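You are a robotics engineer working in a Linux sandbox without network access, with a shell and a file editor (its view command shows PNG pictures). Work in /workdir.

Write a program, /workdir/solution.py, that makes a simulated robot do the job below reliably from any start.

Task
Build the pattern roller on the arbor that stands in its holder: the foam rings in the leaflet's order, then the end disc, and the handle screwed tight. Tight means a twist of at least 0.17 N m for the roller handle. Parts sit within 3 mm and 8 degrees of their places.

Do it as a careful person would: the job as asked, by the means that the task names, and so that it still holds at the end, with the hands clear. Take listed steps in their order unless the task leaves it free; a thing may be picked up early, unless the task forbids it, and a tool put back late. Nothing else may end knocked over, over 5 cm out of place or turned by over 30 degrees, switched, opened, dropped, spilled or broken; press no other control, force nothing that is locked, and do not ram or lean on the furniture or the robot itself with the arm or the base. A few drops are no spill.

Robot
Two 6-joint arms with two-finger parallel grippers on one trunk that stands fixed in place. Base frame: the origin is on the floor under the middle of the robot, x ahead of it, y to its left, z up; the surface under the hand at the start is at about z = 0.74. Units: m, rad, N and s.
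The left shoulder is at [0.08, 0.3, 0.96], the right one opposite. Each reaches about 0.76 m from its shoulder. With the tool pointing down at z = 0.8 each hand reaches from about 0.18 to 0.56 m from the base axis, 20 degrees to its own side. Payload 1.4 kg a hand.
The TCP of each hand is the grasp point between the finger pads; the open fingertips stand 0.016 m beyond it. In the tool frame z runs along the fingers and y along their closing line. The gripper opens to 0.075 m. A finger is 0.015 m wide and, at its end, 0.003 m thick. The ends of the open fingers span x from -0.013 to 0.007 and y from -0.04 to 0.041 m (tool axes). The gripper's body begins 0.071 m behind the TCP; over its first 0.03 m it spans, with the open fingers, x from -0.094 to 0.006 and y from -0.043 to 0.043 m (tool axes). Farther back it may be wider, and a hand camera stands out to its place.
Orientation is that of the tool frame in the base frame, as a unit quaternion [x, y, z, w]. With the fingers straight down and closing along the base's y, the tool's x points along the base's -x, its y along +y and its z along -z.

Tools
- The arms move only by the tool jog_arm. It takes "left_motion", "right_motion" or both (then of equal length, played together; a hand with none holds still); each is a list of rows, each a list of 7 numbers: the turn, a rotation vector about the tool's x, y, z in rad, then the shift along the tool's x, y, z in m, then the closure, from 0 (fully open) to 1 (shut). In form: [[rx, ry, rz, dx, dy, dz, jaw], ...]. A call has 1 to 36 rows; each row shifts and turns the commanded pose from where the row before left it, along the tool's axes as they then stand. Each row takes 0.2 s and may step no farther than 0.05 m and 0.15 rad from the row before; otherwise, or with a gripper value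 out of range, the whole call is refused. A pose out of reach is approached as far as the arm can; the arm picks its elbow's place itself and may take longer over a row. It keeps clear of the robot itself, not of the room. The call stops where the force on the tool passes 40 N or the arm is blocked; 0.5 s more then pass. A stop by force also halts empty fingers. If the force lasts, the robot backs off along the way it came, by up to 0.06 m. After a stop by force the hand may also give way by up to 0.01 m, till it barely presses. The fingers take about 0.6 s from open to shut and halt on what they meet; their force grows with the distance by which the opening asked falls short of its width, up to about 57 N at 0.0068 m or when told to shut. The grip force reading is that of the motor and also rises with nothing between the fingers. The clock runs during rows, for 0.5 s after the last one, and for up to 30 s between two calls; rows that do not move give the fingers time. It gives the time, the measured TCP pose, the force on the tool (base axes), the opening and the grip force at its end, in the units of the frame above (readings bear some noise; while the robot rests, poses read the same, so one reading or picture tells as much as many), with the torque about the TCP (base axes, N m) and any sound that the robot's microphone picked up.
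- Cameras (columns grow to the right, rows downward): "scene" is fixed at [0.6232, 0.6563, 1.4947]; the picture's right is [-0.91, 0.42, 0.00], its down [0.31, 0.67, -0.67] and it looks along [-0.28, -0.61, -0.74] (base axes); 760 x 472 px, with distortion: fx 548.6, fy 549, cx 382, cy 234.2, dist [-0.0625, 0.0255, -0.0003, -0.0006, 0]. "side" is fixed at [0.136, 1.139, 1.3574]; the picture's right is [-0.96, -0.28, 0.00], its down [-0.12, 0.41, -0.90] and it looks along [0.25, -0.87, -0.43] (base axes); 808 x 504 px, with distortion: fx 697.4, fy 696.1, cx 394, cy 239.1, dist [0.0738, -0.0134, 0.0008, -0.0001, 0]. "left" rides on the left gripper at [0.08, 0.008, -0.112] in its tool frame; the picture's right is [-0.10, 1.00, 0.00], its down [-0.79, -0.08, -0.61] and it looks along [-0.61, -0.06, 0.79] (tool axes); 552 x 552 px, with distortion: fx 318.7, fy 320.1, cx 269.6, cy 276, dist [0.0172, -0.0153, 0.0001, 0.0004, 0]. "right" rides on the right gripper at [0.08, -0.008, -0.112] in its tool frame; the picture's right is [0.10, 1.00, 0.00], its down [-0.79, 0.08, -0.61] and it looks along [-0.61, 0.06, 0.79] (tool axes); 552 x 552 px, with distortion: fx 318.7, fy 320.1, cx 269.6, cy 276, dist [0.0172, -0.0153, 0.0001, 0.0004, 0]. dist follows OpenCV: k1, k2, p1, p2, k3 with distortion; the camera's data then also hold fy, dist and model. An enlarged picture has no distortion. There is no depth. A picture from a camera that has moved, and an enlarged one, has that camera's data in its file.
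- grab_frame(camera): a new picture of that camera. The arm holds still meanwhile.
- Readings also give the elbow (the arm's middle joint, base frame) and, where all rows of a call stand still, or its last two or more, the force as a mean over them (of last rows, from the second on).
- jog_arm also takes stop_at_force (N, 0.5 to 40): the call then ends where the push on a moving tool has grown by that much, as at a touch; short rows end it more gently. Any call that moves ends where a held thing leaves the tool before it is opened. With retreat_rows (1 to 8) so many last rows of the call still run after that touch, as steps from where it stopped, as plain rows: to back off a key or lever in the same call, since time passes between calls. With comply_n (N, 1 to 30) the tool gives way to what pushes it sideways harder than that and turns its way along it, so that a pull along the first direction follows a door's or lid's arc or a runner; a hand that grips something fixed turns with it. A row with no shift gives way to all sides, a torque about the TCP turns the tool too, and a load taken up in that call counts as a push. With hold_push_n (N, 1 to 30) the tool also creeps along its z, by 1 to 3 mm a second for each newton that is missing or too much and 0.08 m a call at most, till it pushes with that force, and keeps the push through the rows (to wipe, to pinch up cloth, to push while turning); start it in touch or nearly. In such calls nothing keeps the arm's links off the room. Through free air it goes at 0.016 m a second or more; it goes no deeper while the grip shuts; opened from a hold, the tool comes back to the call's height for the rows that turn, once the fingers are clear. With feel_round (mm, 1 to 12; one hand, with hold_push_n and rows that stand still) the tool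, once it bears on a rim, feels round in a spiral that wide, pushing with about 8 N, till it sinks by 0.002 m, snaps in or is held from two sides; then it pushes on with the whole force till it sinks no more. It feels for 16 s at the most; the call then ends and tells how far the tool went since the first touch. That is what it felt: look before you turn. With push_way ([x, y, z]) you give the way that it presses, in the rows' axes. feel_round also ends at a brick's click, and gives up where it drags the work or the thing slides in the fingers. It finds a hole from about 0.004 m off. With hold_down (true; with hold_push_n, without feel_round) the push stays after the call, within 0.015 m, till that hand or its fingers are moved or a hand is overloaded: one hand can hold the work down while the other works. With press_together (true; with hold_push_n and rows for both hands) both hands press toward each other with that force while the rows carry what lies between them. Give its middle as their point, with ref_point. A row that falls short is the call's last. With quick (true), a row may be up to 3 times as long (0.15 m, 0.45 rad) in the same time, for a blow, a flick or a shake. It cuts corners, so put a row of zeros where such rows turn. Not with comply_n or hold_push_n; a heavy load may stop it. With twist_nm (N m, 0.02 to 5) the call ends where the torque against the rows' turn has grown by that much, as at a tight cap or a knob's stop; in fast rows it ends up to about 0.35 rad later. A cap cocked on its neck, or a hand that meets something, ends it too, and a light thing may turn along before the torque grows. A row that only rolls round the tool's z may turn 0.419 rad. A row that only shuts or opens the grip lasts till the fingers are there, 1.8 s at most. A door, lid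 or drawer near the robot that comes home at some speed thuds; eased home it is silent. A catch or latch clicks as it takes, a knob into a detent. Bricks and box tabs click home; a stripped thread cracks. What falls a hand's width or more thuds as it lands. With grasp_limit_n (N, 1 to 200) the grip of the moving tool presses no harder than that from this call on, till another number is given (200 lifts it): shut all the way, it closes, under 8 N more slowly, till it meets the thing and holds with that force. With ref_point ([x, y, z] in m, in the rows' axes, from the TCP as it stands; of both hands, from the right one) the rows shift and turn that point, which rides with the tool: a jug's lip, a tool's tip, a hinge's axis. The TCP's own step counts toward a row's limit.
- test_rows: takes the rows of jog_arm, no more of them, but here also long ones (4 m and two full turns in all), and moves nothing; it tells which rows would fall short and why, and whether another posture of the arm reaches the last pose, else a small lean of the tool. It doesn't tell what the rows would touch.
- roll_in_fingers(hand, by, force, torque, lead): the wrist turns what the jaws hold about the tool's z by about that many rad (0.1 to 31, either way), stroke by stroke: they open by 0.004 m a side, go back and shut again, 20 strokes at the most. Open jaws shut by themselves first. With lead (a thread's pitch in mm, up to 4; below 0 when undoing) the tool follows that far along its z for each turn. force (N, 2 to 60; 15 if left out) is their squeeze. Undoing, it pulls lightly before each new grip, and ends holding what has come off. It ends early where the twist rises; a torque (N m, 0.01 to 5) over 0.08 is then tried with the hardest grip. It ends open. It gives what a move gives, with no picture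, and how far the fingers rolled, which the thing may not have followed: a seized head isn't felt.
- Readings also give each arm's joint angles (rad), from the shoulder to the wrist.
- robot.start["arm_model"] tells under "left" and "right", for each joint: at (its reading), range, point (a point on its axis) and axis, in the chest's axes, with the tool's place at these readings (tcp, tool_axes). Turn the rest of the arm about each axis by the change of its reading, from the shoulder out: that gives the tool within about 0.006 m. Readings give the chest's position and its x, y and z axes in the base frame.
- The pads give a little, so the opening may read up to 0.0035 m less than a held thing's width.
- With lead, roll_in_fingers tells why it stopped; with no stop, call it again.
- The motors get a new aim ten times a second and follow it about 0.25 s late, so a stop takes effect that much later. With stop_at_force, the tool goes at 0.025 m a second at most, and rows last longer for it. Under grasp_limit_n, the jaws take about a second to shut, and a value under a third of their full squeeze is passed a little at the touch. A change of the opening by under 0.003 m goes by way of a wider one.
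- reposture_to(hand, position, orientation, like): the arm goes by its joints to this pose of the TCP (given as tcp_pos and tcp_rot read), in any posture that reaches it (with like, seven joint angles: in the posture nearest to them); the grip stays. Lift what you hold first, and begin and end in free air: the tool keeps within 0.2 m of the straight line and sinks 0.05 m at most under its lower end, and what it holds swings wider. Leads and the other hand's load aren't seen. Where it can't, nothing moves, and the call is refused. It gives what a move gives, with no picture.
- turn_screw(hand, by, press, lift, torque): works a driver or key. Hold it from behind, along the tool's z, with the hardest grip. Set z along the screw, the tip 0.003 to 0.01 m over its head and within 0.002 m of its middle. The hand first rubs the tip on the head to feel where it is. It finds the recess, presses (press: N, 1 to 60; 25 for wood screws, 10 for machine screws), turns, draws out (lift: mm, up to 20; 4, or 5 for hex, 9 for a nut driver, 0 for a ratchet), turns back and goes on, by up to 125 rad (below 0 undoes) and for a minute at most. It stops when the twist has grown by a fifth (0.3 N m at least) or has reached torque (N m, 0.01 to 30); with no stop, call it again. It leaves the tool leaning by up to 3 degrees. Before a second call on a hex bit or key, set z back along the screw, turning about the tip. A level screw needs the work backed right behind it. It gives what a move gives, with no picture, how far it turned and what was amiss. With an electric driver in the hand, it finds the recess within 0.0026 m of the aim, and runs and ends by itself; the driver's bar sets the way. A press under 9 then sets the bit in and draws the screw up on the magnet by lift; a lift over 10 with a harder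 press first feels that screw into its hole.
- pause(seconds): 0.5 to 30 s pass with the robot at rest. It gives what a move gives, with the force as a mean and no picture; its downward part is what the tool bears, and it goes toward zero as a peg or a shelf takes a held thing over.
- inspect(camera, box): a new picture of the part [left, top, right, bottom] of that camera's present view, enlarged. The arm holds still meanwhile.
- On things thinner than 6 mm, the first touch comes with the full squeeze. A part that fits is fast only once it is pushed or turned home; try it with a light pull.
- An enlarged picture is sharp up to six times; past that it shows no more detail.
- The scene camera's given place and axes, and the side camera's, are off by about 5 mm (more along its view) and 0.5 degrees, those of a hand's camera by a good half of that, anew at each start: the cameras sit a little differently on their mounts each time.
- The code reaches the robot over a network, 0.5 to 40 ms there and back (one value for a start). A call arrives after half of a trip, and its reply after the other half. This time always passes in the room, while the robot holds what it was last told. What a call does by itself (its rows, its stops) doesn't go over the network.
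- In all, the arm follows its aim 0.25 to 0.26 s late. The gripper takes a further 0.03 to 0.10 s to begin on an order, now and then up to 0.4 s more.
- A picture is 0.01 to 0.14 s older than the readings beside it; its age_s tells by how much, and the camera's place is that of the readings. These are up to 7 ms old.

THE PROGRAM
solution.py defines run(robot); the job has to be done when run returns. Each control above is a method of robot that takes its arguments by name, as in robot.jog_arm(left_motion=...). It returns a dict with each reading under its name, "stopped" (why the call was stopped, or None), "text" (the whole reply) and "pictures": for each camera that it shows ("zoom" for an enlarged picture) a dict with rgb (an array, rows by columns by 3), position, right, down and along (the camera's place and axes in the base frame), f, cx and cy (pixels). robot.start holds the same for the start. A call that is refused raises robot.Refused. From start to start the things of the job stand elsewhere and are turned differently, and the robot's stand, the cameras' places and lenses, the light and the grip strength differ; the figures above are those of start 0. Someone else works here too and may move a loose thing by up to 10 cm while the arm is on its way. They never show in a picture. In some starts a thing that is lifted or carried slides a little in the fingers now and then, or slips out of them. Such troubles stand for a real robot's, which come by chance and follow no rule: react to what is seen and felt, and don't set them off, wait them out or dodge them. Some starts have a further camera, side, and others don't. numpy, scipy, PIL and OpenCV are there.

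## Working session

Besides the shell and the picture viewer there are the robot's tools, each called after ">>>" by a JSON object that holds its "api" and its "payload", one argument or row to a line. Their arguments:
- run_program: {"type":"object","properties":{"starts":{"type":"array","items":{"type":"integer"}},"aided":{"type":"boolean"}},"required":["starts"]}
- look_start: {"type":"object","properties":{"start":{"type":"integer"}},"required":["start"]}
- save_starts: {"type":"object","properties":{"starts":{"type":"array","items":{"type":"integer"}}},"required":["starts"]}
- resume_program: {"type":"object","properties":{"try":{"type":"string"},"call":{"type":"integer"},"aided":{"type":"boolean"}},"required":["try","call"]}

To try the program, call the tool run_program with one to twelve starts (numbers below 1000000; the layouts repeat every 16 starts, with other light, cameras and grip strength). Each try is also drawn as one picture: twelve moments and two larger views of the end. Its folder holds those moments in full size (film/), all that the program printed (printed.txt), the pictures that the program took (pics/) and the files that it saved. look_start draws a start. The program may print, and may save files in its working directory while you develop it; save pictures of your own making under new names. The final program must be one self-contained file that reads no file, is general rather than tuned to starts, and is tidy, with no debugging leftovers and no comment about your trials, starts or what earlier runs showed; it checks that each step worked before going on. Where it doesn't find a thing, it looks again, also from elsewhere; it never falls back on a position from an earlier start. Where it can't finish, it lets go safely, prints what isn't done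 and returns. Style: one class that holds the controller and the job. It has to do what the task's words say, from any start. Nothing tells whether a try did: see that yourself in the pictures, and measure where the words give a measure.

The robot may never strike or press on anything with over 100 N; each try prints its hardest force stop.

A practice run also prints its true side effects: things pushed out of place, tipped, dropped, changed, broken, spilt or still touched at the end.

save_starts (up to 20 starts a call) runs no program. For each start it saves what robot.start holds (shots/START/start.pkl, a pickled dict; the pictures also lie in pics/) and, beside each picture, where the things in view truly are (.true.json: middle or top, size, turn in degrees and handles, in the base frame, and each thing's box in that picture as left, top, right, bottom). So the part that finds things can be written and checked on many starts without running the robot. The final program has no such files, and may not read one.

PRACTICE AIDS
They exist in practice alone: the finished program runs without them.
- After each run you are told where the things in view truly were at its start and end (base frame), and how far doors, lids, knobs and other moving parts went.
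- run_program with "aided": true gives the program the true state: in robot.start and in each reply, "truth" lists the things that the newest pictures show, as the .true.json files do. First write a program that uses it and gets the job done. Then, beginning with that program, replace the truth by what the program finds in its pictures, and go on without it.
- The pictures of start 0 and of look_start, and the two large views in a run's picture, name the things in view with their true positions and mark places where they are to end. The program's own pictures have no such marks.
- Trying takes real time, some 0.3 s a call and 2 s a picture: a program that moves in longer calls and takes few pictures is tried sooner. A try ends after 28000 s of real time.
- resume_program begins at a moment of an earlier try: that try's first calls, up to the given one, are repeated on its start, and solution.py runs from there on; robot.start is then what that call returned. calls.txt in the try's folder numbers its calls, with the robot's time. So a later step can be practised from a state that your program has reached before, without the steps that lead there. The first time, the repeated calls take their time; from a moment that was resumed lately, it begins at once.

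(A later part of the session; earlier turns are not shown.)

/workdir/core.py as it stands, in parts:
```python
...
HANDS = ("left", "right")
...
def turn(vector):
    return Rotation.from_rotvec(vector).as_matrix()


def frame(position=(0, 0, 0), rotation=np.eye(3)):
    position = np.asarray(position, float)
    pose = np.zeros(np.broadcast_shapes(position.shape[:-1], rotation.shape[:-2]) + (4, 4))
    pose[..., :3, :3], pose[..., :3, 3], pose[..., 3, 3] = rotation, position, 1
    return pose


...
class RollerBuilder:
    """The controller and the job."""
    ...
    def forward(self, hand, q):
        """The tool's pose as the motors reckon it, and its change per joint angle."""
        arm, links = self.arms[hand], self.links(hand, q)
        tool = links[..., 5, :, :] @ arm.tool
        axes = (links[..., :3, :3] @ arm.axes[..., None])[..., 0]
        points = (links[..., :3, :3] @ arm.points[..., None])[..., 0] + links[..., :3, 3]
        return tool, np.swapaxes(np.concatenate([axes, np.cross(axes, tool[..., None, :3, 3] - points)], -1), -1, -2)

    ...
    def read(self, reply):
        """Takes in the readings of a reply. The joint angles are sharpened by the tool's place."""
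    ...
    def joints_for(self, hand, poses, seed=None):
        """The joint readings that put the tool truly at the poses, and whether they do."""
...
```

```bash
cd /workdir && cat src/c_see.py
```

```text
    # ----- seeing -----

    @staticmethod
    def lens(picture):
        axes = np.array([picture["right"], picture["down"], picture["along"]], float).T
        return Record(pose=frame(picture["position"], Rotation.from_matrix(axes).as_matrix()), f=picture["f"],
                      centre=np.array([picture["cx"], picture["cy"]]) - 0.5,
                      size=np.array(picture["rgb"].shape[1::-1]))

    @staticmethod
    def project(lens, points):
        return lens.f * points[..., :2] / np.maximum(points[..., 2:], 0.005) + lens.centre

    def develop(self, camera, picture):
        """A view: the picture without distortion, with its camera's data."""
        view = self.lens(picture)
        view.camera, view.rgb, view.cache = camera, np.ascontiguousarray(picture["rgb"]), {}
        if picture.get("dist") is not None:
            ideal = np.array([[view.f, 0, view.centre[0]], [0, view.f, view.centre[1]], [0, 0, 1]])
            real = ideal + np.diag([0, picture["fy"] - view.f, 0])
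            maps = cv2.initUndistortRectifyMap(real, np.array(picture["dist"], float), None, ideal,
                                               view.size.tolist(), cv2.CV_32FC1)
            view.rgb = cv2.remap(view.rgb, *maps, cv2.INTER_CUBIC, borderMode=cv2.BORDER_REPLICATE)
        if camera in HANDS:
            arm = self.arms[camera]
            tool, slope = self.forward(camera, arm.q)
            arm.q = arm.q + solve(slope.T @ slope + 1e-5 * np.eye(6), slope.T @ difference(view.pose @ inv(arm.mount), tool))
        return view

    def look(self, camera, points=None, margin=0.03):
        """A new view, enlarged round the points if any are given."""
        lens = self.lenses[camera]
        if points is not None:
            local = carry(inv(self.eye(camera)), np.atleast_2d(points))
            pixels, reach = self.project(lens, local), margin * lens.f / np.maximum(local[:, 2:], 0.05)
            low, high = (pixels - reach).min(0), (pixels + reach).max(0)
            size = lens.size * max(1 / 6, *((high - low) / lens.size))
            if size[0] < 0.9 * lens.size[0]:
                low = np.clip((low + high - size) / 2, 0, lens.size - size)
                reply = self.robot.inspect(camera=camera, box=[int(round(v)) for v in np.r_[low, low + size]])
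                return self.develop(camera, reply["pictures"]["zoom"])
        return self.develop(camera, self.robot.grab_frame(camera=camera)["pictures"][camera])

    @staticmethod
    def colour(view, kind):
        """How much each pixel looks like this kind of thing, from 0 to 1."""
        if "hsv" not in view.cache:
            smooth = cv2.GaussianBlur(view.rgb.astype(np.float32), (0, 0), 1.2)
            small = cv2.resize(view.rgb, None, fx=0.125, fy=0.125, interpolation=cv2.INTER_AREA)
            around = cv2.resize(cv2.medianBlur(small, 25).astype(np.float32), view.size.tolist())
            view.cache["hsv"] = cv2.cvtColor(smooth / 255, cv2.COLOR_RGB2HSV)
            view.cache["contrast"] = np.log((smooth + 4) / (around + 4))
        if kind not in view.cache:
            hue, saturation, value = cv2.split(view.cache["hsv"])
            red, green, blue = cv2.split(view.cache["contrast"])
            if kind in HUES:
                middle, width, least = HUES[kind]
                tests = [(width - abs(wrap(hue - middle, 360))) / 5, (saturation - least) / 0.08, (value - 0.05) / 0.04]
            elif kind == "holder":
                tests = [(-green - 0.35) / 0.3, (red - green - 0.03) / 0.08, (28 - abs(wrap(hue - 12, 360))) / 5]
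            else:
                tests = [(red - blue - 0.06) / 0.1, (red - green - 0.01) / 0.04, (15 - abs(hue - 29)) / 4, (green + 1.3) / 0.3]
            view.cache[kind] = np.clip(np.min(tests, 0), 0, 1)
        return view.cache[kind]

    @staticmethod
    def slopes(view, level):
        """The colour gradients of the view, shrunk 2 ** level times, and the least that counts as an edge."""
        if level not in view.cache:
            image = np.sqrt(view.rgb.astype(np.float32) + 10)
            for _ in range(level):
                image = cv2.pyrDown(image)
            image = cv2.GaussianBlur(image, (0, 0), 0.3 if level else 0.7)
            across, down = cv2.Scharr(image, -1, 1, 0) / 32, cv2.Scharr(image, -1, 0, 1) / 32
            grain = np.median(np.sqrt((across[::3, ::3] ** 2 + down[::3, ::3] ** 2).sum(2)))
            view.cache[level] = across, down, float(np.clip(2 * grain, 0.04, 0.14))
        return view.cache[level]

    @staticmethod
    def edge_strength(across, down, normal_x, normal_y):
        along_normal = norm(across * normal_x + down * normal_y, axis=-1)
        return np.maximum(along_normal - 1.5 * norm(down * normal_x - across * normal_y, axis=-1), 0), along_normal

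    def edge_maps(self, view, level):
        """For twelve directions, how near each pixel is to an edge of that direction."""
        if ("edges", level) not in view.cache:
            across, down, least = self.slopes(view, level)
            maps = []
            for angle in np.arange(12, dtype=np.float32) * np.float32(np.pi / 12):
                strength = self.edge_strength(across, down, np.cos(angle), np.sin(angle))[0]
                maps.append(cv2.GaussianBlur(strength / (strength + 2 * least), (0, 0), 0.7))
            view.cache["edges", level] = np.pad(maps, ((0, 0), (1, 1), (1, 1)))
        return view.cache["edges", level]

    def screens(self, camera, name):
        """All else that may hide a thing from the camera, in the camera's frame."""
        back = inv(self.eye(camera))
        solids = [(back @ self.pose(other), self.things[other].shape, -0.0005) for other in self.known() if other != name]
        balls = np.vstack([np.c_[carry(back, self.body(hand, arm.q)), arm.body[:, 4]] for hand, arm in self.arms.items()])
        return solids, balls[norm(balls[:, :3], axis=1) > balls[:, 3] + 0.01]

    @staticmethod
    def hidden(points, solids, balls):
        """Which points, given in the camera's frame, lie behind one of the solids or balls."""
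        def crossed(middles, radii):
            along = np.clip(unit(points) @ middles.T, 0, norm(points, axis=1, keepdims=True))
            return (middles ** 2).sum(1) - 2 * along * (unit(points) @ middles.T) + along ** 2 < radii ** 2

        result = crossed(balls[:, :3], balls[:, 3]).any(1)
        if solids:
            bounds = np.vstack([np.c_[carry(pose, model.balls[:, :3]), model.balls[:, 3]] for pose, model, _ in solids])
            pieces = [(pose, planes, shrink) for pose, model, shrink in solids for planes in model.planes]
            for pose, planes, shrink in itertools.compress(pieces, crossed(bounds[:, :3], bounds[:, 3]).any(0)):
                normals = planes[:, :3] @ pose[:3, :3].T
                at_camera, rise = planes[:, 3] + shrink - normals @ pose[:3, 3], points @ normals.T
                share = -at_camera / np.where(abs(rise) < 1e-12, 1e-12, rise)
                result |= np.where(rise < 0, share, 0).max(1) < np.minimum(np.where(rise < 0, 1, share).min(1), 1)
        return result

    def outline(self, view, model, pose, screens, count):
        """Samples of a model's visible edges: pixels, normals, and pixel motion per change of the pose."""
        sight = -pose[:3, 3] @ pose[:3, :3] - model.edges[:, :3]
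        face_a, face_b = model.edges[:, 6:9], model.edges[:, 9:]
        front_a, front_b = (face_a * sight).sum(1) > 0, (face_b * sight).sum(1) > 0
        rows = model.edges[(front_a ^ front_b) | (front_a & ((face_a * face_b).sum(1) < 0.8))]
        points = carry(pose, rows[:, :3])
        pixels = self.project(view, points)
        chosen = np.flatnonzero(((pixels > 3) & (pixels < view.size - 4)).all(1))
        chosen = chosen[~self.hidden(points[chosen], screens[0] + [(pose, model, 0.0001)], screens[1])]
        share = len(chosen) / max(len(rows), 1)
        chosen = chosen[np.linspace(0, len(chosen) - 1, min(count, len(chosen))).astype(int)]
        points, pixels = points[chosen], pixels[chosen]
        by_shift = view.f / points[:, 2, None, None] * (np.eye(2, 3) - points[:, :2, None] / points[:, 2, None, None] * UP)
        motion = np.concatenate([np.cross((points - pose[:3, 3])[:, None], by_shift), by_shift], 2)
        along = unit((by_shift @ (rows[chosen, 3:6] @ pose[:3, :3].T)[..., None])[..., 0])
        return Record(pixels=pixels, normals=along[:, ::-1] * [1, -1], motion=motion, share=share)

    def core_pixels(self, view, model, pose, screens):
        points = carry(pose, model.core)
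        pixels = self.project(view, points)
        return pixels[((pixels > 0) & (pixels < view.size - 1)).all(1) & ~self.hidden(points, *screens)]

    def edges_near(self, view, line, level, reach):
        """The offsets along each sample's normal at which edges lie, and how clear they are."""
        across, down, least = self.slopes(view, level)
        steps = np.arange(-reach - 1, reach + 2)
        grid = (line.pixels[:, None] / 2 ** level + steps[:, None] * line.normals[:, None]).astype(np.float32)
        strength, size = self.edge_strength(*(cv2.remap(image, grid, None, cv2.INTER_CUBIC) for image in (across, down)),
                                            line.normals[:, None, :1], line.normals[:, None, 1:])
        before, here, after, strength = size[:, :-2], size[:, 1:-1], size[:, 2:], strength[:, 1:-1]
        offsets = steps[1:-1] + np.clip(0.5 * (after - before) / np.maximum(2 * here - before - after, 1e-9), -0.5, 0.5)
        clear = ((here > before) & (here >= after)) * strength ** 2 / (strength ** 2 + least ** 2)
        return offsets, clear * np.sqrt(here / (here.max(1, keepdims=True) + 1e-9))

    def guesses(self, view, thing, pose, spread, screens, level):
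        """The few poses within the spread at which the outline matches the picture best."""
        scale, maps = 2 ** level, self.edge_maps(view, level)
        line = self.outline(view, thing.shape, pose, screens, 100)
        drift = line.motion.mean(0)
        roam = drift @ spread @ drift.T + 0.25 * scale ** 2 * np.eye(2)
        by_pixel = spread @ drift.T @ inv(roam)
        values, vectors = np.linalg.eigh(spread - by_pixel @ drift @ spread)
        root = vectors * np.sqrt(np.maximum(values, 0))
        warp = np.einsum("ni,nij->nj", line.normals, line.motion) @ root / np.sqrt(len(line.pixels)) / scale
        _, sizes, ways = np.linalg.svd(warp, full_matrices=False)
        counts = np.minimum((2.4 * sizes[:3]).astype(int), (5, 2, 1))
        reach = np.minimum(3.5 * np.sqrt(np.diag(roam)) / scale, 60).astype(int)
        steps = np.mgrid[-reach[0]:reach[0] + 1, -reach[1]:reach[1] + 1].reshape(2, -1).T
        odd = ((steps @ inv(roam)) * steps).sum(1) * scale ** 2
        found = []
        for mix in itertools.product(*(np.arange(-n, n + 1) * 2.5 / (n + 0.5) for n in counts)):
            trial = nudge(pose, root @ ways[:3].T @ mix)
            line = self.outline(view, thing.shape, trial, screens, 100)
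            if len(line.pixels) < 12:
                continue
            bins = np.round(np.arctan2(line.normals[:, 1], line.normals[:, 0]) * 12 / np.pi).astype(int) % 12
            at = np.clip(np.round(line.pixels / scale).astype(int) + 1 + steps[:, None], 0, np.array(maps.shape[:0:-1]) - 1)
            score = maps[bins, at[..., 1], at[..., 0]].mean(1) - 0.003 * (odd + np.dot(mix, mix))
            core = self.core_pixels(view, thing.shape, trial, screens)
            if len(core):
                at = np.clip(core.astype(int) + scale * steps[:, None], 0, view.size - 1)
                score += (0.2 if thing.kind in HUES else 0.05) * self.colour(view, thing.kind)[at[..., 1], at[..., 0]].mean(1)
            for _ in range(2):
                best = score.argmax()
                found.append((score[best], nudge(trial, by_pixel @ steps[best] * scale)))
                score[norm(steps - steps[best], axis=1) < 2.5] = -1
        found.sort(key=lambda item: -item[0])
        return [trial for score, trial in found[:4] if score > found[0][0] - 0.08]

    def refine(self, view, thing, pose, expected, spread, screens, top):
        """Pulls the outline onto the picture's edges, from coarse to fine."""
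        trust = inv(spread)
        for level in [top, *range(top, -1, -1), 0]:
            line = self.outline(view, thing.shape, pose, screens, 260)
            if len(line.pixels) < 12:
                return None
            offsets, clear = self.edges_near(view, line, level, 3)
            slope = np.einsum("ni,nij->nj", line.normals, line.motion) / 2 ** level
            density = min(1.0, 0.0005 * view.f / pose[2, 3] / 2 ** level) * 2.0
            away, change, rows = difference(pose, expected), np.zeros(6), np.arange(len(slope))
            for width in (2.0, 1.4, 1.0, 0.8, 0.8):
                match = clear * np.exp(-0.5 * ((offsets - (slope @ change)[:, None]) / width) ** 2)
                best = match.argmax(1)
                weighted = slope.T * match[rows, best] * density
                weight, pull = weighted @ slope, weighted @ offsets[rows, best]
                change = solve(weight + trust, pull - trust @ away)
            pose = nudge(pose, change)
        core = self.core_pixels(view, thing.shape, pose, screens).astype(int)
        return Record(pose=pose, weight=weight, pull=pull - weight @ change, match=match.max(1).mean(),
                      odd=(away + change) @ trust @ (away + change), share=line.share,
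                      colour=self.colour(view, thing.kind)[core[:, 1], core[:, 0]].mean() if len(core) else 1.0)

    def fit(self, view, name):
        """The best match of a thing near where it is expected, or None if too little of it is in view."""
        thing = self.things[name]
        pose, slope = self.linearise(lambda x: inv(self.eye(view.camera, x)) @ self.pose(name, x))
        spread = 1.5 * slope @ self.cov @ slope.T + np.diag([0.002] * 3 + [0.0004] * 3) ** 2
        screens = self.screens(view.camera, name)
        if pose[2, 3] < 0.02 or len(self.outline(view, thing.shape, pose, screens, 100).pixels) < 25:
            return None
        distance = norm(carry(pose, thing.shape.balls[:, :3]), axis=1).min()
        level = int(np.clip(round(np.log2(0.0008 * view.f / distance)), 0, 3))
        fits = [self.refine(view, thing, guess, pose, spread, screens, level)
                for guess in self.guesses(view, thing, pose, spread, screens, level)]
        return max(filter(None, fits), key=lambda fit: fit.match - 0.004 * fit.odd, default=None)

    def convincing(self, name, fit):
        kind = self.things[name].kind
        return fit.match > 0.4 and fit.odd < 40 and fit.colour > (0.5 if kind in HUES else 0)

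    def accept(self, view, name, fit):
        floor = np.diag([0.001] * 3 + [0.0001] * 3) ** 2
        soften = inv(np.eye(6) + fit.weight @ floor)
        self.correct(lambda x: inv(self.eye(view.camera, x)) @ self.pose(name, x), fit.pose,
                     soften @ fit.weight, soften @ fit.pull)

    def observe(self, view, name):
        """Updates the filter from a view. True: seen; False: not where it should be; None: out of sight."""
        fit = self.fit(view, name)
        if fit and self.convincing(name, fit):
            self.accept(view, name, fit)
            return True
        return False if fit and fit.share > 0.6 else None

    def from_above(self, view, image, height):
        """An image of the view laid on a level plane, cell by cell of the table's grid."""
        points = carry(inv(self.eye(view.camera)), (GRID + (TABLE + height) * UP).reshape(-1, 3))
        pixels = self.project(view, points).reshape(GRID.shape[:2] + (2,))
        return cv2.remap(image, np.clip(pixels, -9, 9999).astype(np.float32), None, cv2.INTER_LINEAR)

    def blobs(self, view, kind, count):
        """The places on the table that show most of this kind's colour."""
        height, size = {"holder": (0.015, 0.025), "handle": (0.03, 0.01), "disc": (0.007, 0.012)}.get(kind, (0.012, 0.014))
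        plan = self.from_above(view, self.colour(view, kind), height)
        score = cv2.GaussianBlur(plan, (0, 0), size / CELL) - cv2.GaussianBlur(plan, (0, 0), 2.2 * size / CELL)
        peaks = (score == cv2.dilate(score, np.ones((9, 9)))) & (score > 0.1)
        return GRID[peaks][np.argsort(-score[peaks])][:count] + TABLE * UP

    def search(self, view, name):
        """Looks for a thing anywhere on the table."""
        kind, found = self.things[name].kind, []
        self.assume(name, None, None)
        taken = [self.pose(other)[:3, 3] for other in self.known() if self.things[other].parent is None]
        reach = 0.01 if kind == "holder" else 0.005
        yaws = {"holder": np.arange(6) / 6, "disc": [0], "handle": [0, 1 / 6]}.get(kind, np.arange(3) / 6)
        spread = [0.001, 0.001, 0.001 if kind == "disc" else 0.15, reach, reach, 0.0003]
        places = [place for place in self.blobs(view, kind, 40) if all(norm(place - other) > 0.025 for other in taken)
                  and (kind == "holder" or norm(place - self.pose("holder")[:3, 3]) < 0.5)]
        for place, yaw in itertools.product(places[:8], yaws):
            self.assume(name, None, upright(place, yaw * np.pi), spread)
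            fit = self.fit(view, name)
            if fit and fit.share > 0.5 and fit.match > 0.55 and fit.colour > 0.5:
                found.append((fit.match, self.things[name].pose, fit))
        if not found:
            self.assume(name, None, None)
            return False
        _, pose, fit = max(found, key=lambda item: item[0])
        self.assume(name, None, pose, np.multiply(spread, [1, 1, 5, 10, 10, 1]))
        fit.pull = np.zeros(6)
        self.accept(view, name, fit)
        return True
```

```bash
cd /workdir && cat src/e_survey.py src/f_job.py dev.py x1.py build.py
```

```text
    # ----- finding the parts -----

    def loose(self):
        return [name for name in self.parts if self.things[name].parent is None]

    def missing(self):
        return [name for name in ["holder"] + self.parts if self.things[name].pose is None]

    def chart(self, view):
        """Notes where the view shows bare table, and how far each cell is from any that may be cluttered."""
        plan = self.from_above(view, cv2.GaussianBlur(view.rgb.astype(np.float32), (0, 0), 1.5) + 4, 0)
        red, green, blue = cv2.split(np.log(np.maximum(plan, 1)))
        tones = np.dstack([red - blue, red - green, green])
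        near = (norm(GRID - self.pose("holder")[:3, 3], axis=-1) < 0.2) & (green > 1.5)
        if near.sum() > 2000:
            steep = np.hypot(*np.gradient(green)) > 0.07
            bare = (abs(tones - np.median(tones[near], 0)) < [0.1, 0.05, 0.75]).all(-1) & ~steep
            self.bare |= cv2.morphologyEx(bare.astype(np.uint8), cv2.MORPH_OPEN, np.ones((3, 3)))
        for x, y, radius, _ in self.posts(()):
            self.bare |= np.hypot(GRID[..., 0] - x, GRID[..., 1] - y) < radius + 0.02
        self.room = CELL * cv2.distanceTransform(cv2.morphologyEx(self.bare, cv2.MORPH_CLOSE, np.ones((7, 7))), cv2.DIST_L2, 5)

    def scan(self, view):
        """Checks the known things in a view and looks in it for those that are lost."""
        if "holder" in self.missing():
            if not self.search(view, "holder"):
                return
            self.assume("arbor", "holder", np.eye(4), ARBOR_PLAY)
        if view.camera in HANDS and not self.arms[view.camera].held:
            self.observe(view, view.camera + " fingers")
        seen = {name: self.observe(view, name) for name in ["holder"] + self.loose() if name in self.known()}
        if any(seen.values()):
            for name in self.loose():
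                if seen.get(name) is False and not self.observe(view, name):
                    self.assume(name, None, None)
            for name in self.missing():
                self.search(view, name)
            self.chart(view)

    def overview(self, camera="scene"):
        """Scans the parts with a fixed camera."""
        if "holder" in self.missing():
            self.scan(self.look(camera))
        elif self.missing():
            for corner in carry(self.pose("holder"), lathe(4, (0.15, 0))):
                if self.missing():
                    self.scan(self.look(camera, [corner, self.pose("holder")[:3, 3] * 0.5 + corner * 0.5], 0.15))
        else:
            self.scan(self.look(camera, [self.pose(name)[:3, 3] for name in ["holder"] + self.loose()], 0.06))

    def hunt(self, wanted):
        """Looks from one place after another until the wanted things are found."""
        def done():
            return not set(wanted) & set(self.missing())

        for camera in self.fixed_cameras:
            if not done():
                for hand in HANDS:
                    self.park(hand)
                self.overview(camera)
        for spot in np.r_[[[0, 0, 0]], lathe(6, (0.18, 0)), lathe(8, (0.33, 0))]:
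            if done():
                break
            spot = spot + (self.pose("holder")[:3, 3] if "holder" in self.known() else [0.5, 0, TABLE])
            hand = HANDS[int(spot[1] < 0)]
            self.park(HANDS[hand == "left"])
            if self.vantage(hand, spot, 0.3):
                self.scan(self.look(hand))
        return done()

    def survey(self):
        """Finds all parts, and learns the errors of both arms from their cameras' views of them."""
        pictures = self.robot.start["pictures"]
        for camera in self.fixed_cameras + list(HANDS):
            self.scan(self.develop(camera, pictures[camera]))
        if not self.hunt(["holder"]):
            raise RuntimeError("the arbor in its holder was not found")
        for hand in HANDS:
            self.park(HANDS[hand == "left"])
            for distance, swing, slant in ((0.42, 0.0, 0.9), (0.33, -0.6, 0.8), (0.33, 0.6, 0.65)):
                if self.vantage(hand, self.pose("holder")[:3, 3] + 0.06 * UP, distance, swing, slant):
                    view = self.look(hand)
                    self.scan(view)
                    self.observe(view, "arbor")
        for hand in HANDS:
            self.park(hand)
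        self.hunt(self.parts)

    # ----- picking up -----

    def grasp_poses(self, name, headings, tilts):
        """Tool poses that hold an upright part between the fingertips."""
        rotations = attitude(headings, tilts)
        outward = np.stack([np.cos(headings), np.sin(headings), 0 * headings], -1)
        corner = (self.pose(name)[:3, 3] + GRIP_HEIGHT.get(name, 0.003) * UP
                  - np.asarray(0.006 * (1 - tilts))[..., None] * outward)
        return frame(corner - rotations @ FINGER_CORNER, rotations)

    def costs(self, hand, poses, width, skip):
        """Joint readings for the poses, and how awkward each is."""
        q, reached = self.joints_for(hand, poses)
        cost = np.full(len(q), np.inf)
        if reached.any():
            gap, unknown = self.clearance(hand, q[reached], width, skip)
            cost[reached] = (np.where(gap < 0.003, np.inf, 3 * np.maximum(1 - gap / 0.025, 0) ** 2)
                             + 3 * np.clip(1 - unknown / 0.015, 0, 2) + 2 * self.strain(hand, q[reached]))
        return q, cost

    def plan_pick(self, name):
        """The best hand, heading and tilt to take a part with, so that it can go onto the arbor as held."""
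        swings, tilts = (np.radians(grid).ravel() for grid in np.meshgrid(np.arange(-100, 101, 5), TILTS, indexing="ij"))
        part, arbor, best = self.pose(name), self.pose("arbor"), Record(cost=np.inf)
        for hand in HANDS:
            headings = self.bearing(hand, part[:3, 3]) + swings
            if name == "handle":
                headings = headings - wrap(headings - yaw_of(part) - np.pi / 2, np.pi / 3)
            grasps = self.grasp_poses(name, headings, tilts)
            taking = np.maximum(*(self.costs(hand, shifted(grasps, lift * UP), OPENING.get(name, 0.068), (name, "table"))[1]
                                  for lift in (0, HOVER))) + 0.15 * swings ** 2
            ends = self.bearing(hand, arbor[:3, 3]) + swings
            over = shifted(self.grasp_poses(name, ends, tilts), arbor[:3, 3] - part[:3, 3] + (STUD_TOP + 0.025) * UP)
            giving = self.costs(hand, over, 0.05, self.stack + ["arbor"])[1].reshape(-1, len(TILTS))
            giving = np.max([np.roll(giving, by, 0) for by in (-2, 0, 2)], 0).ravel() + 0.3 * swings ** 2
            fitting = tilts[:, None] == tilts
            if name in self.rings:
                fitting &= abs(wrap(ends - yaw_of(arbor) - headings[:, None] + yaw_of(part), np.pi / 2)) < 0.045
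            total = taking + np.where(fitting, giving, np.inf).min(1) + 8 * np.maximum(tilts - 0.5, 0) ** 2
            i = total.argmin()
            if total[i] < best.cost:
                best = Record(cost=total[i], name=name, hand=hand, heading=headings[i], tilt=tilts[i])
        return best

    def watch(self, camera, name, margin=0.04):
        """A close view of a part, which updates its pose."""
        return self.observe(self.look(camera, carry(self.pose(name), self.things[name].shape.core), margin), name)

    def pick(self, plan):
        name, hand, arm = plan.name, plan.hand, self.arms[plan.hand]

        def grasp(lift):
            return shifted(self.grasp_poses(name, plan.heading, plan.tilt), lift * UP)

        self.park(HANDS[hand == "left"])
        self.go(hand, self.joints_for(hand, grasp(HOVER))[0], OPENING.get(name, 0.068))
        for lift in (0.018, 0.0):
            if not self.watch(hand, name, 0.02):
                self.assume(name, None, None)
                raise RuntimeError(f"the {name} is not where it was")
            self.settle(hand, grasp(lift), 0.003 if lift else 0.001)
        self.grip(hand, 0, 2, grasp_limit_n=SQUEEZE)
        self.loosen(name, [0.02, 0.02, 0.06, 0.002, 0.002, 0.001])
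        self.hand_over(name, hand)
        arm.held = name
        self.travel(hand, [self.joints_for(hand, shifted(self.tool(hand), HOVER * UP), arm.q)[0]], step=0.02)
        if not self.watch(hand, name, 0.02):
            raise RuntimeError(f"the {name} is not seen in the hand")

    # ----- putting on -----

    def over_arbor(self, hand, height, yaw):
        """The tool's pose that holds the part on the arbor's axis."""
        return self.pose("arbor") @ upright(np.multiply.outer(height, UP), yaw) @ self.relative(hand, self.arms[hand].held)

    def bring(self, hand):
        name = self.arms[hand].held
        yaws = np.arange(0, 2 * np.pi, np.pi / 2 if name in self.rings else np.pi / 36)
        q, cost = self.costs(hand, self.over_arbor(hand, STUD_TOP + 0.022, yaws), None, self.stack + ["arbor"])
        i = (cost + 0.3 * q[:, 5] ** 2).argmin()
        if np.isinf(cost[i]):
            raise RuntimeError(f"the {name} can't reach the arbor as it is held")
        self.go(hand, q[i])
        return yaws[i]

    def sight(self, hand, wide=False):
        name = self.arms[hand].held
        self.loosen(name, [0.01, 0.02, 0.01, 0.0007, 0.0002, 0.0007])
        points = np.r_[carry(self.pose(name), self.things[name].shape.core),
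                       carry(self.pose("arbor"), np.outer([0.06 if wide else SHAFT_TOP - 0.015], UP))]
        view = self.look(hand, points, 0.014)
        if wide:
            self.observe(view, "holder")
        return self.observe(view, name), self.observe(view, "arbor")


def run(robot):
    RollerBuilder(robot).run()
import sys, os, pickle, time, traceback
sys.path.insert(0, '/workdir')
import draw
np.set_printoptions(precision=1, suppress=True, linewidth=220, floatmode='fixed')
LOG = open('log.txt', 'w', buffering=1); os.makedirs('dbg', exist_ok=True); os.makedirs('snap', exist_ok=True)
T0 = time.time()
class Tap:
    def __init__(s, robot, n=0):
        s.r = robot; s.start = robot.start; s.Refused = robot.Refused; s.n = n; s.f = open('replies.pkl', 'wb'); s.truth = robot.start.get('truth')
        pickle.dump((0, 'start', None, robot.start), s.f)
    def __getattr__(s, name):
        def call(**k):
            s.n += 1
            try: r = getattr(s.r, name)(**k)
            except s.Refused as e:
                log('REFUSED', name, e); pickle.dump((s.n, name, k, str(e)), s.f); raise
            s.truth = r.get('truth', s.truth)
            pickle.dump((s.n, name, k, {**r, 'pictures': {c: {a: b for a, b in p.items() if a != 'rgb'} for c, p in r['pictures'].items()}}), s.f); s.f.flush()
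            extra = [l for l in r['text'].split('\n') if not l.startswith(('t:', 'left_', 'right_', 'chest', 'left joints', 'right joints')) and 'f, cx and cy' not in l]
            if name not in ('inspect', 'grab_frame') and (extra or r['stopped']): log('TEXT', r['stopped'], extra)
            return r
        return call
TAP = None
def log(*a): print(f'[{TAP.n if TAP else 0}]', *a, file=LOG)
def deg(a): return np.degrees(a)
def six(d): return f'{deg(d[:3])} {d[3:]*1e3}'
class Dev(RollerBuilder):
    def snap(s, tag):
        pickle.dump({k: v for k, v in s.__dict__.items() if k not in ('robot', 'shapes', 'things', 'reply')} | {'things': {n: (t.kind, t.parent, t.pose) for n, t in s.things.items()}, 'reply': {k: v for k, v in s.reply.items() if k != 'pictures'}}, open(f'snap/{TAP.n:04d}_{tag}.pkl', 'wb'))
    @classmethod
    def load(cls, robot, path):
        s = cls(Record(start=pickle.load(open('/workdir/shots/0/start.pkl', 'rb')))); d = pickle.load(open(path, 'rb'))
        for h in HANDS: d['arms'][h] = Record(**{**vars(s.arms[h]), **vars(d['arms'][h])})
        s.__dict__.update(d); s.robot = robot
        s.things = {n: Record(kind=k, parent=p, pose=T, shape=finger_shape(round(s.arms[p].width, 3)) if k == 'fingers' else s.shapes[k]) for n, (k, p, T) in s.things.items()}
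        return s
    def fit(s, view, name, *a, **k):
        f = s.lastfit = super().fit(view, name, *a, **k); return f
    def observe(s, view, name, *a, **k):
        ok = super().observe(view, name, *a, **k); f = s.lastfit
        if f is not None:
            log(f'   obs {view.camera} {name}: {ok} m{f.match:.2f} c{f.colour:.2f} o{f.odd:.1f} s{f.share:.2f}')
            if ok is False or (view.camera in HANDS and view.f > 400) or view.f > 2000:
                try: cv2.imwrite(f'dbg/{TAP.n:04d}_{view.camera[:2]}_{name.replace(" ", "")}.jpg', draw.crop(s, view, name, f, 390, f'{TAP.n} {ok}'))
                except Exception: pass
        return ok
    def search(s, view, name, *a, **k):
        ok = super().search(view, name, *a, **k)
        log('   search', view.camera, name, ok, s.pose(name)[:3, 3] * 1e3 if ok else ''); return ok
    def travel(s, hand, corners, *a, **k):
        super().travel(hand, corners, *a, **k); arm = s.arms[hand]
        log('   travel', hand, len(corners), 'err', (arm.q - corners[-1]) * 1e3, difference(s.tool(hand), s.tool(hand, corners[-1]))[3:] * 1e3, 'drag', arm.drag * 1e3)
    def state(s, hand, tag=''):
        r = s.reply; arm = s.arms[hand]
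        log(tag, 'rel', six(difference(s.relative(arm.held, 'arbor'), upright([0, 0, 0], np.round(yaw_of(s.relative(arm.held, 'arbor')) / (np.pi / 2)) * np.pi / 2 if arm.held in s.rings else yaw_of(s.relative(arm.held, 'arbor'))))) if arm.held else '', 'lag', (arm.aim - arm.q) * 1e3, 'F', r.get(hand + '_mean force', r[hand + '_contact_force']), r[hand + '_ft_torque'], 'w', arm.width, r[hand + '_grip_force'])
    def true(s, name):
        k = {'holder': 'arbor', 'handle': 'roller handle'}.get(name, s.things[name].kind); p = s.pose(name)
        c = [t for t in TAP.truth or [] if k in t['name']]
        if c:
            t = min(c, key=lambda t: norm(p[:3, 3] - t['centre'])); log('TRUE', name, t['centre'], t['yaw'], t['tilt'], t['foot_top_z'], 'est', p[:3, 3] * 1e3, '%.1f' % deg(yaw_of(p)))
def _traced(n):
    def f(s, *a, **k):
        if n in SNAP: s.snap(n)
        log('>>', n, *[(' '.join(f'{u}={v:.2f}' if isinstance(v, float) else f'{u}={v}' for u, v in vars(x).items() if not isinstance(v, np.ndarray)) if isinstance(x, Record) else x) for x in a if not isinstance(x, np.ndarray)], f't={s.reply.get("t")} real={time.time() - T0:.0f} cpu={time.process_time():.0f}')
        try: return getattr(RollerBuilder, n)(s, *a, **k)
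        except RuntimeError as e: log('!!', n, e); raise
    return f
SNAP = ('pick', 'bring', 'fetch', 'mount', 'screw', 'tighten', 'recover', 'start_thread')
for _n in SNAP + ('survey', 'hunt', 'relocate', 'slide_down', 'verify', 'set_down'):
    if hasattr(RollerBuilder, _n): setattr(Dev, _n, _traced(_n))
def begin(robot, snap=None):
    global TAP
    TAP = Tap(robot, int(os.path.basename(snap)[:4]) if snap else 0)
    return Dev.load(TAP, snap) if snap else Dev(TAP)
def run(robot):
    b = begin(robot)
    try: b.run()
    except Exception: log(traceback.format_exc()); raise
    log('END', f't={b.reply.get("t")} real={time.time() - T0:.0f} cpu={time.process_time():.0f}')
def run(robot):
    b=begin(robot); b.survey()
    for n in ['holder']+b.parts: b.true(n)
    cv2.imwrite('room.png',np.clip(b.room*5000,0,255).astype(np.uint8))
    for kind in LEAFLET[:4]:
        plan=min([b.plan_pick(n) for n in b.loose() if b.things[n].kind==kind],key=lambda p:p.cost); h=plan.hand; n=plan.name; arm=b.arms[h]
        b.pick(plan); log('inhand',six(difference(b.relative(n,h),b.things[n].pose))); yaw=b.bring(h); b.sight(h,True); b.state(h,'wide'); b.true(n)
        for z in (STUD_TOP+.008,SHAFT_TOP+.004,SHAFT_TOP+.002):
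            b.settle(h,b.over_arbor(h,z,yaw)); b.state(h,'moved'); b.sight(h); b.state(h,'seen ')
        for c in b.fixed_cameras: b.look(c,b.pose(n)[:3,3],0.03)
        seat=FLANGE+len(b.stack)*RING_HEIGHT; z=SHAFT_TOP+.002
        while z>seat+.003:
            z2=max(seat+.002,z-(.008 if z>.16 else .025))
            q=b.joints_for(h,b.over_arbor(h,np.linspace(z,z2,5)[1:],yaw),arm.q)[0]; s=b.send(h,b.lead(h,np.r_[q,q[-1:],q[-1:]])); z=z2; b.state(h,f'down {z*1e3:.0f}'); b.true(n)
            if b.relative(n,'arbor')[2,3]>z+.012: break
        b.grip(h,.062); b.true(n); arm.held=None; b.assume(n,'arbor',upright(seat*UP,yaw),[.005,.005,.02,.0003,.0003,.0005]); b.stack.append(n)
        b.watch(h,n); b.true('arbor')
        b.travel(h,b.joints_for(h,shifted(b.tool(h),np.outer(np.linspace(0,1,4)[1:],(STUD_TOP+.02-z)*UP)),arm.q)[0])
import glob,sys
src=''.join(open(f).read() for f in sorted(glob.glob('/workdir/src/*.py')))
open('/workdir/core.py','w').write(src)
if len(sys.argv)>1:
    if sys.argv[1]=='final': open('/workdir/solution.py','w').write(src)
    else: open('/workdir/solution.py','w').write(src+'\n\n'+open('/workdir/dev.py').read()+'\n\n'+(open(sys.argv[1]).read() if sys.argv[1]!='dev' else ''))
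```

```bash
cd /workdir && ls runs && cat runs/005_start0/log.txt | cut -c1-220 | tail -120; cat runs/005_start0/calls.txt | cut -c1-200; cat draw.py
```

```text
002_start0
003_start0
004_start0
005_start0
[0] >> survey t=0.0 real=0 cpu=1
[0]    search scene holder True [459.1 105.7 740.0]
[0]    obs scene holder: True m0.57 c0.80 o0.1 s0.80
[0]    search scene dotted ring 1 True [430.5 359.3 740.0]
[0]    search scene ribbed ring 1 True [ 309.7 -177.8  740.0]
[0]    search scene diamond ring 1 True [406.8 221.7 740.0]
[0]    search scene striped ring 1 True [ 602.4 -122.0  740.0]
[0]    search scene diamond ring 2 True [354.4  65.8 740.0]
[0]    search scene ribbed ring 2 True [331.6 312.9 740.0]
[0]    search scene dotted ring 2 True [521.5  -4.1 740.0]
[0]    search scene disc True [370.1 -33.0 740.0]
[0]    search scene handle True [483.9 158.7 740.0]
[0]    obs side holder: True m0.64 c0.96 o0.6 s0.76
[0]    obs side dotted ring 1: True m0.88 c1.00 o1.5 s1.00
[0]    obs side ribbed ring 1: True m0.78 c0.69 o0.2 s1.00
[0]    obs side diamond ring 1: True m0.84 c1.00 o0.2 s1.00
[0]    obs side striped ring 1: True m0.75 c1.00 o0.9 s1.00
[0]    obs side diamond ring 2: True m0.82 c1.00 o0.1 s1.00
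[0]    obs side ribbed ring 2: True m0.87 c1.00 o0.6 s1.00
[0]    obs side dotted ring 2: True m0.80 c1.00 o0.3 s0.64
[0]    obs side disc: True m0.67 c0.99 o0.1 s1.00
[0]    obs side handle: True m0.59 c0.94 o1.8 s1.00
[0]    obs left left fingers: True m0.95 c1.00 o1.8 s1.00
[0]    obs left holder: True m0.63 c1.00 o1.8 s0.77
[0]    obs left dotted ring 1: True m0.89 c1.00 o0.1 s1.00
[0]    obs left diamond ring 1: True m0.84 c1.00 o0.2 s1.00
[0]    obs left striped ring 1: True m0.79 c1.00 o0.7 s1.00
[0]    obs left diamond ring 2: True m0.90 c1.00 o1.6 s1.00
[0]    obs left ribbed ring 2: True m0.54 c1.00 o1.7 s1.00
[0]    obs left dotted ring 2: True m0.89 c1.00 o0.5 s0.88
[0]    obs left disc: True m0.77 c1.00 o0.3 s0.86
[0]    obs left handle: True m0.59 c1.00 o2.0 s0.78
[0]    obs right right fingers: True m0.96 c1.00 o1.2 s1.00
[0]    obs right ribbed ring 1: True m0.62 c1.00 o3.0 s0.60
[0]    obs right dotted ring 2: True m0.89 c1.00 o10.5 s0.89
[0] >> hunt ['holder'] t=0.0 real=22 cpu=23
[1]    travel right 1 err [ 4.2 -0.8 -2.1 -5.2  3.0 10.0] [ 2.0 -0.2  1.2] drag [ 6.0 20.0 20.0 20.0 13.0 14.0]
[2]    travel left 1 err [ 0.4  7.3 20.8  6.5 -4.0  1.5] [-4.2  1.2 -8.3] drag [ 6.0 20.0 20.0 20.0 13.0 14.0]
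[3]    obs left left fingers: True m0.91 c1.00 o0.2 s1.00
[3]    obs left holder: True m0.62 c0.58 o1.0 s0.74
[3]    obs left dotted ring 1: True m0.78 c1.00 o1.3 s0.27
[3]    obs left ribbed ring 1: True m0.85 c0.94 o2.7 s1.00
[3]    obs left diamond ring 1: True m0.82 c1.00 o0.2 s1.00
[3]    obs left striped ring 1: True m0.84 c1.00 o0.7 s1.00
[3]    obs left diamond ring 2: True m0.89 c1.00 o0.4 s1.00
[3]    obs left dotted ring 2: True m0.91 c1.00 o0.2 s1.00
[3]    obs left disc: True m0.72 c1.00 o0.4 s1.00
[3]    obs left handle: True m0.65 c0.88 o0.4 s1.00
[3]    obs left arbor: True m0.77 c1.00 o0.9 s0.92
[4]    travel left 1 err [  1.0  -8.1 -23.0   1.9  -3.2   4.9] [ 4.2 -2.1  9.8] drag [ 6.1 20.6 20.0 20.0 12.4 14.5]
[5]    obs left left fingers: True m0.77 c1.00 o0.9 s1.00
[5]    obs left holder: True m0.73 c0.96 o1.1 s0.72
[5]    obs left ribbed ring 1: True m0.87 c0.94 o0.2 s1.00
[5]    obs left striped ring 1: True m0.76 c1.00 o0.7 s0.47
[5]    obs left diamond ring 2: True m0.89 c1.00 o0.9 s1.00
[5]    obs left dotted ring 2: True m0.84 c0.75 o0.2 s0.39
[5]    obs left disc: True m0.70 c1.00 o0.2 s1.00
[5]    obs left handle: True m0.65 c1.00 o0.5 s1.00
[5]    obs left arbor: True m0.70 c1.00 o1.4 s0.91
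[6]    travel left 1 err [-2.5 13.2 -5.4 -8.0 -0.5 -5.4] [ 2.7 -1.4 -2.3] drag [ 6.3 22.2 20.0 20.0 12.2 14.9]
[7]    obs left left fingers: True m0.88 c1.00 o0.2 s1.00
[7]    obs left holder: True m0.75 c0.23 o1.8 s0.80
[7]    obs left dotted ring 1: True m0.93 c1.00 o1.1 s0.76
[7]    obs left diamond ring 1: True m0.89 c1.00 o0.4 s1.00
[7]    obs left striped ring 1: True m0.79 c1.00 o0.3 s1.00
[7]    obs left diamond ring 2: True m0.88 c1.00 o0.2 s0.37
[7]    obs left dotted ring 2: True m0.94 c1.00 o0.6 s1.00
[7]    obs left disc: True m0.81 c1.00 o0.6 s0.57
[7]    obs left handle: True m0.61 c0.77 o0.5 s0.99
[7]    obs left arbor: True m0.61 c1.00 o7.7 s0.92
[8]    travel left 1 err [-6.8  4.6 -6.5 -0.3 -4.2 -6.9] [0.3 2.3 0.9] drag [ 5.5 22.2 20.0 19.7 11.5 14.0]
[9]    travel right 1 err [ -0.7 -12.4  18.7   5.8 -17.8 -22.8] [-5.2 -3.0 -2.5] drag [ 5.8 21.1 21.6 20.0 15.0 14.0]
[10]    obs right right fingers: True m0.90 c1.00 o2.2 s1.00
[10]    obs right holder: True m0.65 c0.30 o11.2 s0.79
[10]    obs right dotted ring 1: True m0.81 c1.00 o4.1 s1.00
[10]    obs right diamond ring 1: True m0.88 c1.00 o0.3 s1.00
[10]    obs right striped ring 1: True m0.82 c1.00 o0.9 s0.84
[10]    obs right diamond ring 2: True m0.90 c1.00 o1.4 s1.00
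[10]    obs right ribbed ring 2: True m0.86 c1.00 o0.6 s1.00
[10]    obs right dotted ring 2: True m0.90 c1.00 o0.6 s1.00
[10]    obs right handle: True m0.59 c1.00 o0.2 s0.55
[10]    obs right arbor: True m0.62 c1.00 o0.8 s0.92
[11]    travel right 1 err [ -6.0  22.1 -66.8  32.9  -9.1  19.3] [3.1 3.0 7.2] drag [ 5.8 21.1 21.6 15.6 15.0 11.2]
[12]    obs right right fingers: True m0.84 c1.00 o1.0 s1.00
[12]    obs right holder: True m0.71 c0.05 o1.5 s0.79
[12]    obs right dotted ring 1: True m0.89 c1.00 o2.5 s1.00
[12]    obs right diamond ring 1: True m0.90 c1.00 o0.2 s1.00
[12]    obs right striped ring 1: True m0.76 c1.00 o0.3 s1.00
[12]    obs right ribbed ring 2: True m0.63 c1.00 o0.3 s0.46
[12]    obs right dotted ring 2: True m0.90 c1.00 o0.6 s1.00
[12]    obs right handle: True m0.62 c0.81 o1.4 s0.99
[12]    obs right arbor: True m0.58 c1.00 o3.1 s0.92
[13]    travel right 1 err [ 9.2  9.1 13.3 13.0 14.3 12.0] [-6.8 -1.3 -9.7] drag [ 6.8 22.4 20.5 17.5 16.6 12.5]
[14]    obs right right fingers: True m0.87 c1.00 o0.2 s1.00
[14]    obs right holder: True m0.65 c0.99 o4.9 s0.81
[14]    obs right dotted ring 1: True m0.78 c1.00 o2.6 s1.00
[14]    obs right diamond ring 1: True m0.89 c1.00 o0.7 s1.00
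[14]    obs right diamond ring 2: True m0.91 c1.00 o2.1 s1.00
[14]    obs right ribbed ring 2: True m0.84 c1.00 o0.2 s1.00
[14]    obs right dotted ring 2: True m0.93 c1.00 o1.0 s0.61
[14]    obs right handle: True m0.61 c0.59 o0.8 s0.26
[14]    obs right arbor: True m0.69 c1.00 o1.0 s0.92
[15] REFUSED jog_arm row 1 steps farther than a row can; nothing moved
1 25.2 s jog_arm
2 27.4 s jog_arm
3 27.4 s grab_frame
4 30.4 s jog_arm
5 30.5 s grab_frame
6 34.9 s jog_arm
7 34.9 s grab_frame
8 39.5 s jog_arm
9 43.9 s jog_arm
10 43.9 s grab_frame
11 47.1 s jog_arm
12 47.1 s grab_frame
13 51.5 s jog_arm
14 51.5 s grab_frame
import numpy as np,cv2
def overlay(b,view,name,pose,im=None,k=1):
    if im is None: im=cv2.resize(view.rgb[...,::-1],None,fx=k,fy=k,interpolation=cv2.INTER_CUBIC)
    line=b.outline(view,b.things[name].shape,pose,b.screens(view.camera,name),260)
    if len(line.pixels)==0: return im,line
    off,cl=b.edges_near(view,line,0,3); m=(cl*np.exp(-.5*(off/.8)**2)).max(1)
    for p,w in zip(line.pixels,m): cv2.circle(im,tuple(np.round(((p+.5)*k-.5)).astype(int).tolist()),1 if view.f*k/pose[2,3]>3500 else 0,(0,255,0) if w>.35 else (0,0,255),-1)
    return im,line
def crop(b,view,name,fit,size=260,text=''):
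    line=b.outline(view,b.things[name].shape,fit.pose,b.screens(view.camera,name),260)
    lo,hi=line.pixels.min(0),line.pixels.max(0); s=max(hi-lo)*1.25; k=size/s; o=(lo+hi)/2-s/2
    im=cv2.warpAffine(view.rgb[...,::-1],np.array([[k,0,-o[0]*k],[0,k,-o[1]*k]]),(size,size),flags=cv2.INTER_CUBIC)
    im=np.clip((im/255.)**0.75*280,0,255).astype(np.uint8)
    off,cl=b.edges_near(view,line,0,3); m=(cl*np.exp(-.5*(off/.8)**2)).max(1)
    for p,w in zip(line.pixels,m): cv2.circle(im,tuple(np.round((p-o)*k).astype(int).tolist()),1 if size>300 else 0,(0,255,0) if w>.35 else (0,0,255),-1)
    cv2.putText(im,f'{text} m{fit.match:.2f} c{fit.colour:.1f} o{fit.odd:.0f} s{fit.share:.1f}',(2,12),0,0.42,(0,255,255),1)
    return im
```

```bash
cd /workdir && cat > t_lag.py <<'EOF'
import pickle,sys,numpy as np
from core import *
np.set_printoptions(precision=1, suppress=True, linewidth=220, floatmode='fixed')
def load(p):
    f=open(p,'rb'); out=[]
    while True:
        try: out.append(pickle.load(f))
        except EOFError: return out
if __name__=='__main__':
    R=load(sys.argv[1]+'/replies.pkl'); b=RollerBuilder(Record(start=R[0][3]))
    cmd={h:b.forward(h,b.arms[h].q)[0] for h in HANDS}
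    for n,name,k,r in R[1:]:
        if name!='jog_arm' or isinstance(r,str): continue
        for h in HANDS:
            if h+'_motion' in k:
                for row in k[h+'_motion']: cmd[h]=cmd[h]@frame(row[3:6],turn(row[:3]))
                q0=b.arms[h].q.copy(); b.read(r); q=b.arms[h].q
                a=b.joints_for(h,cmd[h],q)[0]
                print(n,h,len(k[h+'_motion']),'lag',(a-q)*1e3,'moved',(q-q0)*1e3,'q',q, r['t'])
EOF
python3 t_lag.py runs/005_start0; python3 - <<'EOF'
import sys; sys.path.insert(0,'/workdir')
from t_lag import *
R=load('/workdir/runs/005_start0/replies.pkl')
print(R[0][3]['arm_model'])
print(R[1][3]['text'])
print(np.array(R[-1][2]['right_motion'])[:3]*1e3)
EOF
```

```text
1 right 12 lag [ -9.6 -17.2  20.1 -12.0 -14.5   2.0] moved [-705.2 -662.4  306.8  -28.1    1.0   27.1] q [-0.7 -0.2  1.9  1.0  1.6  0.0] 25.2
2 left 8 lag [  5.0 -25.3  -2.8 -24.5  15.7  11.1] moved [ 485.8 -106.2   25.9 -185.7   47.2   62.0] q [0.5 0.0 1.5 1.3 1.6 0.1] 27.4
4 left 9 lag [ -6.5  23.1  11.0 -20.3 -13.8 -17.0] moved [-256.7  136.1  114.0 -277.1 -359.1 -787.0] q [ 0.2  0.2  1.6  1.0  1.2 -0.7] 30.4
6 left 16 lag [  5.5 -32.5  21.1 -18.6  13.3  11.8] moved [ 573.5  -64.7  223.6 -193.0  846.1 1605.8] q [0.8 0.1 1.9 0.8 2.1 0.9] 34.9
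8 left 17 lag [ -6.4 -25.2  20.1  20.7 -15.8 -12.5] moved [-1512.6  -314.2    91.3   161.4  -523.3  -884.7] q [-0.7 -0.2  1.9  1.0  1.6 -0.0] 39.5
9 right 19 lag [ 12.8  21.3 -29.2 -19.6  20.0  15.3] moved [1511.3  255.2 -308.0  -79.8   41.1  -24.3] q [ 0.8  0.1  1.6  0.9  1.6 -0.0] 43.9
11 right 10 lag [11.3 19.0 -7.9 15.3 20.7 16.7] moved [ 149.6  704.1 -873.1  371.4  290.3  761.0] q [1.0 0.8 0.8 1.3 1.9 0.7] 47.1
13 right 16 lag [ -9.6 -34.0  18.4 -27.6 -18.5 -19.4] moved [ -422.3  -283.7   627.2  -387.0  -761.1 -1483.9] q [ 0.5  0.5  1.4  0.9  1.1 -0.7] 51.5
{'left': {'at': [0.00419, 0.15289, 0.0, 1.48911, 1.49348, 1.55509, -0.00332], 'range': [[-2.58309, 3.01942], [-1.53589, 2.05949], [0.0, 0.0], [0.03491, 3.05433], [-1.53589, 1.53589], [0.03491, 3.10669], [-2.05949, 2.05949]], 'point': [[0.06, 0.3, -0.0409], [0.08, 0.2999, 0.0], [0.08, 0.2999, 0.0], [0.1202, 0.2997, 0.2609], [0.3689, 0.2987, 0.3033], [0.4088, 0.2986, 0.2296], [0.3695, 0.2982, 0.194]], 'axis': [[0.0, 0.0, -1.0], [0.0041, 1.0, 0.0], [0.0, 0.0, 0.0], [0.0041, 1.0, 0.0], [0.0041, 1.0, 0.0], [1.0, -0.0041, 0.0061], [-0.006, 0.0158, 0.9999]], 'slides': [False, False, False, False, False, False, False], 'tcp': [0.3263, 0.2964, 0.0628], 'tool_axes': [[-1.0, 0.0074, -0.0061], [0.0075, 0.9998, -0.0157], [0.006, -0.0158, -0.9999]]}, 'right': {'at': [0.00942, 0.46164, 0.0, 1.64113, 1.02294, 1.57202, -0.0171], 'range': [[-2.58309, 3.01942], [-1.53589, 2.05949], [0.0, 0.0], [0.03491, 3.05433], [-1.53589, 1.53589], [0.03491, 3.10669], [-2.05949, 2.05949]], 'point': [[0.06, -0.3, -0.0409], [0.08, -0.2998, 0.0], [0.08, -0.2998, 0.0], [0.1976, -0.2987, 0.2364], [0.4392, -0.2964, 0.1638], [0.4798, -0.2961, 0.0904], [0.4409, -0.2965, 0.0545]], 'axis': [[0.0, 0.0, 1.0], [-0.0094, 1.0, 0.0], [0.0, 0.0, 0.0], [-0.0094, 1.0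, 0.0], [-0.0094, 1.0, 0.0], [-0.9998, -0.0094, -0.0158], [0.0158, -0.0011, -0.9999]], 'slides': [False, False, False, False, False, False, False], 'tcp': [0.399, -0.2978, -0.0772], 'tool_axes': [[-0.9995, -0.0264, -0.0158], [-0.0264, 0.9997, -0.0015], [0.0158, -0.0011, -0.9999]]}}
t: 25.2
left_tcp_pos: [0.3261, 0.2966, 1.0229]
left_tcp_rot: [0.003, 1.0, -0.008, 0.003]
left_contact_force: [-0.2, -0.2, -0.4]
left_mean force: [0.24, -0.05, -0.02]
left_ft_torque: [0.01, -0.02, 0.0]
left_gripper_width: 0.075
left_grip_force: 0.1
left_joint angles: [0.003, 0.154, 0.0, 1.489, 1.494, 1.555, -0.003]
left_elbow: [0.12, 0.2999, 1.2211]
right_tcp_pos: [0.2689, -0.4744, 0.9962]
right_tcp_rot: [0.339, 0.92, -0.068, 0.186]
right_contact_force: [4.7, -2.8, 2.1]
right_mean force: [4.79, -1.99, 3.44]
right_ft_torque: [-0.06, 0.1, -0.05]
right_gripper_width: 0.075
right_grip_force: 0.0
right_joint angles: [-0.696, -0.201, 0.0, 1.948, 0.995, 1.573, 0.01]
right_elbow: [0.0349, -0.2788, 1.219]
right joints allow a turn about the tool's z of: [2.094, -2.094]
chest position: [-0.0001, -0.0, 0.96]
chest axes: [[1.0, 0.0, 0.0], [0.0, 1.0, 0.0], [0.0, 0.0, 1.0]]
[[ 54.5  55.0 131.3  29.2 -12.2 -21.7   0.0]
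 [ 50.3   9.5  95.1  20.3 -15.7 -18.0   0.0]
 [ 49.9   8.6  95.6  19.8 -16.2 -17.1   0.0]]
```

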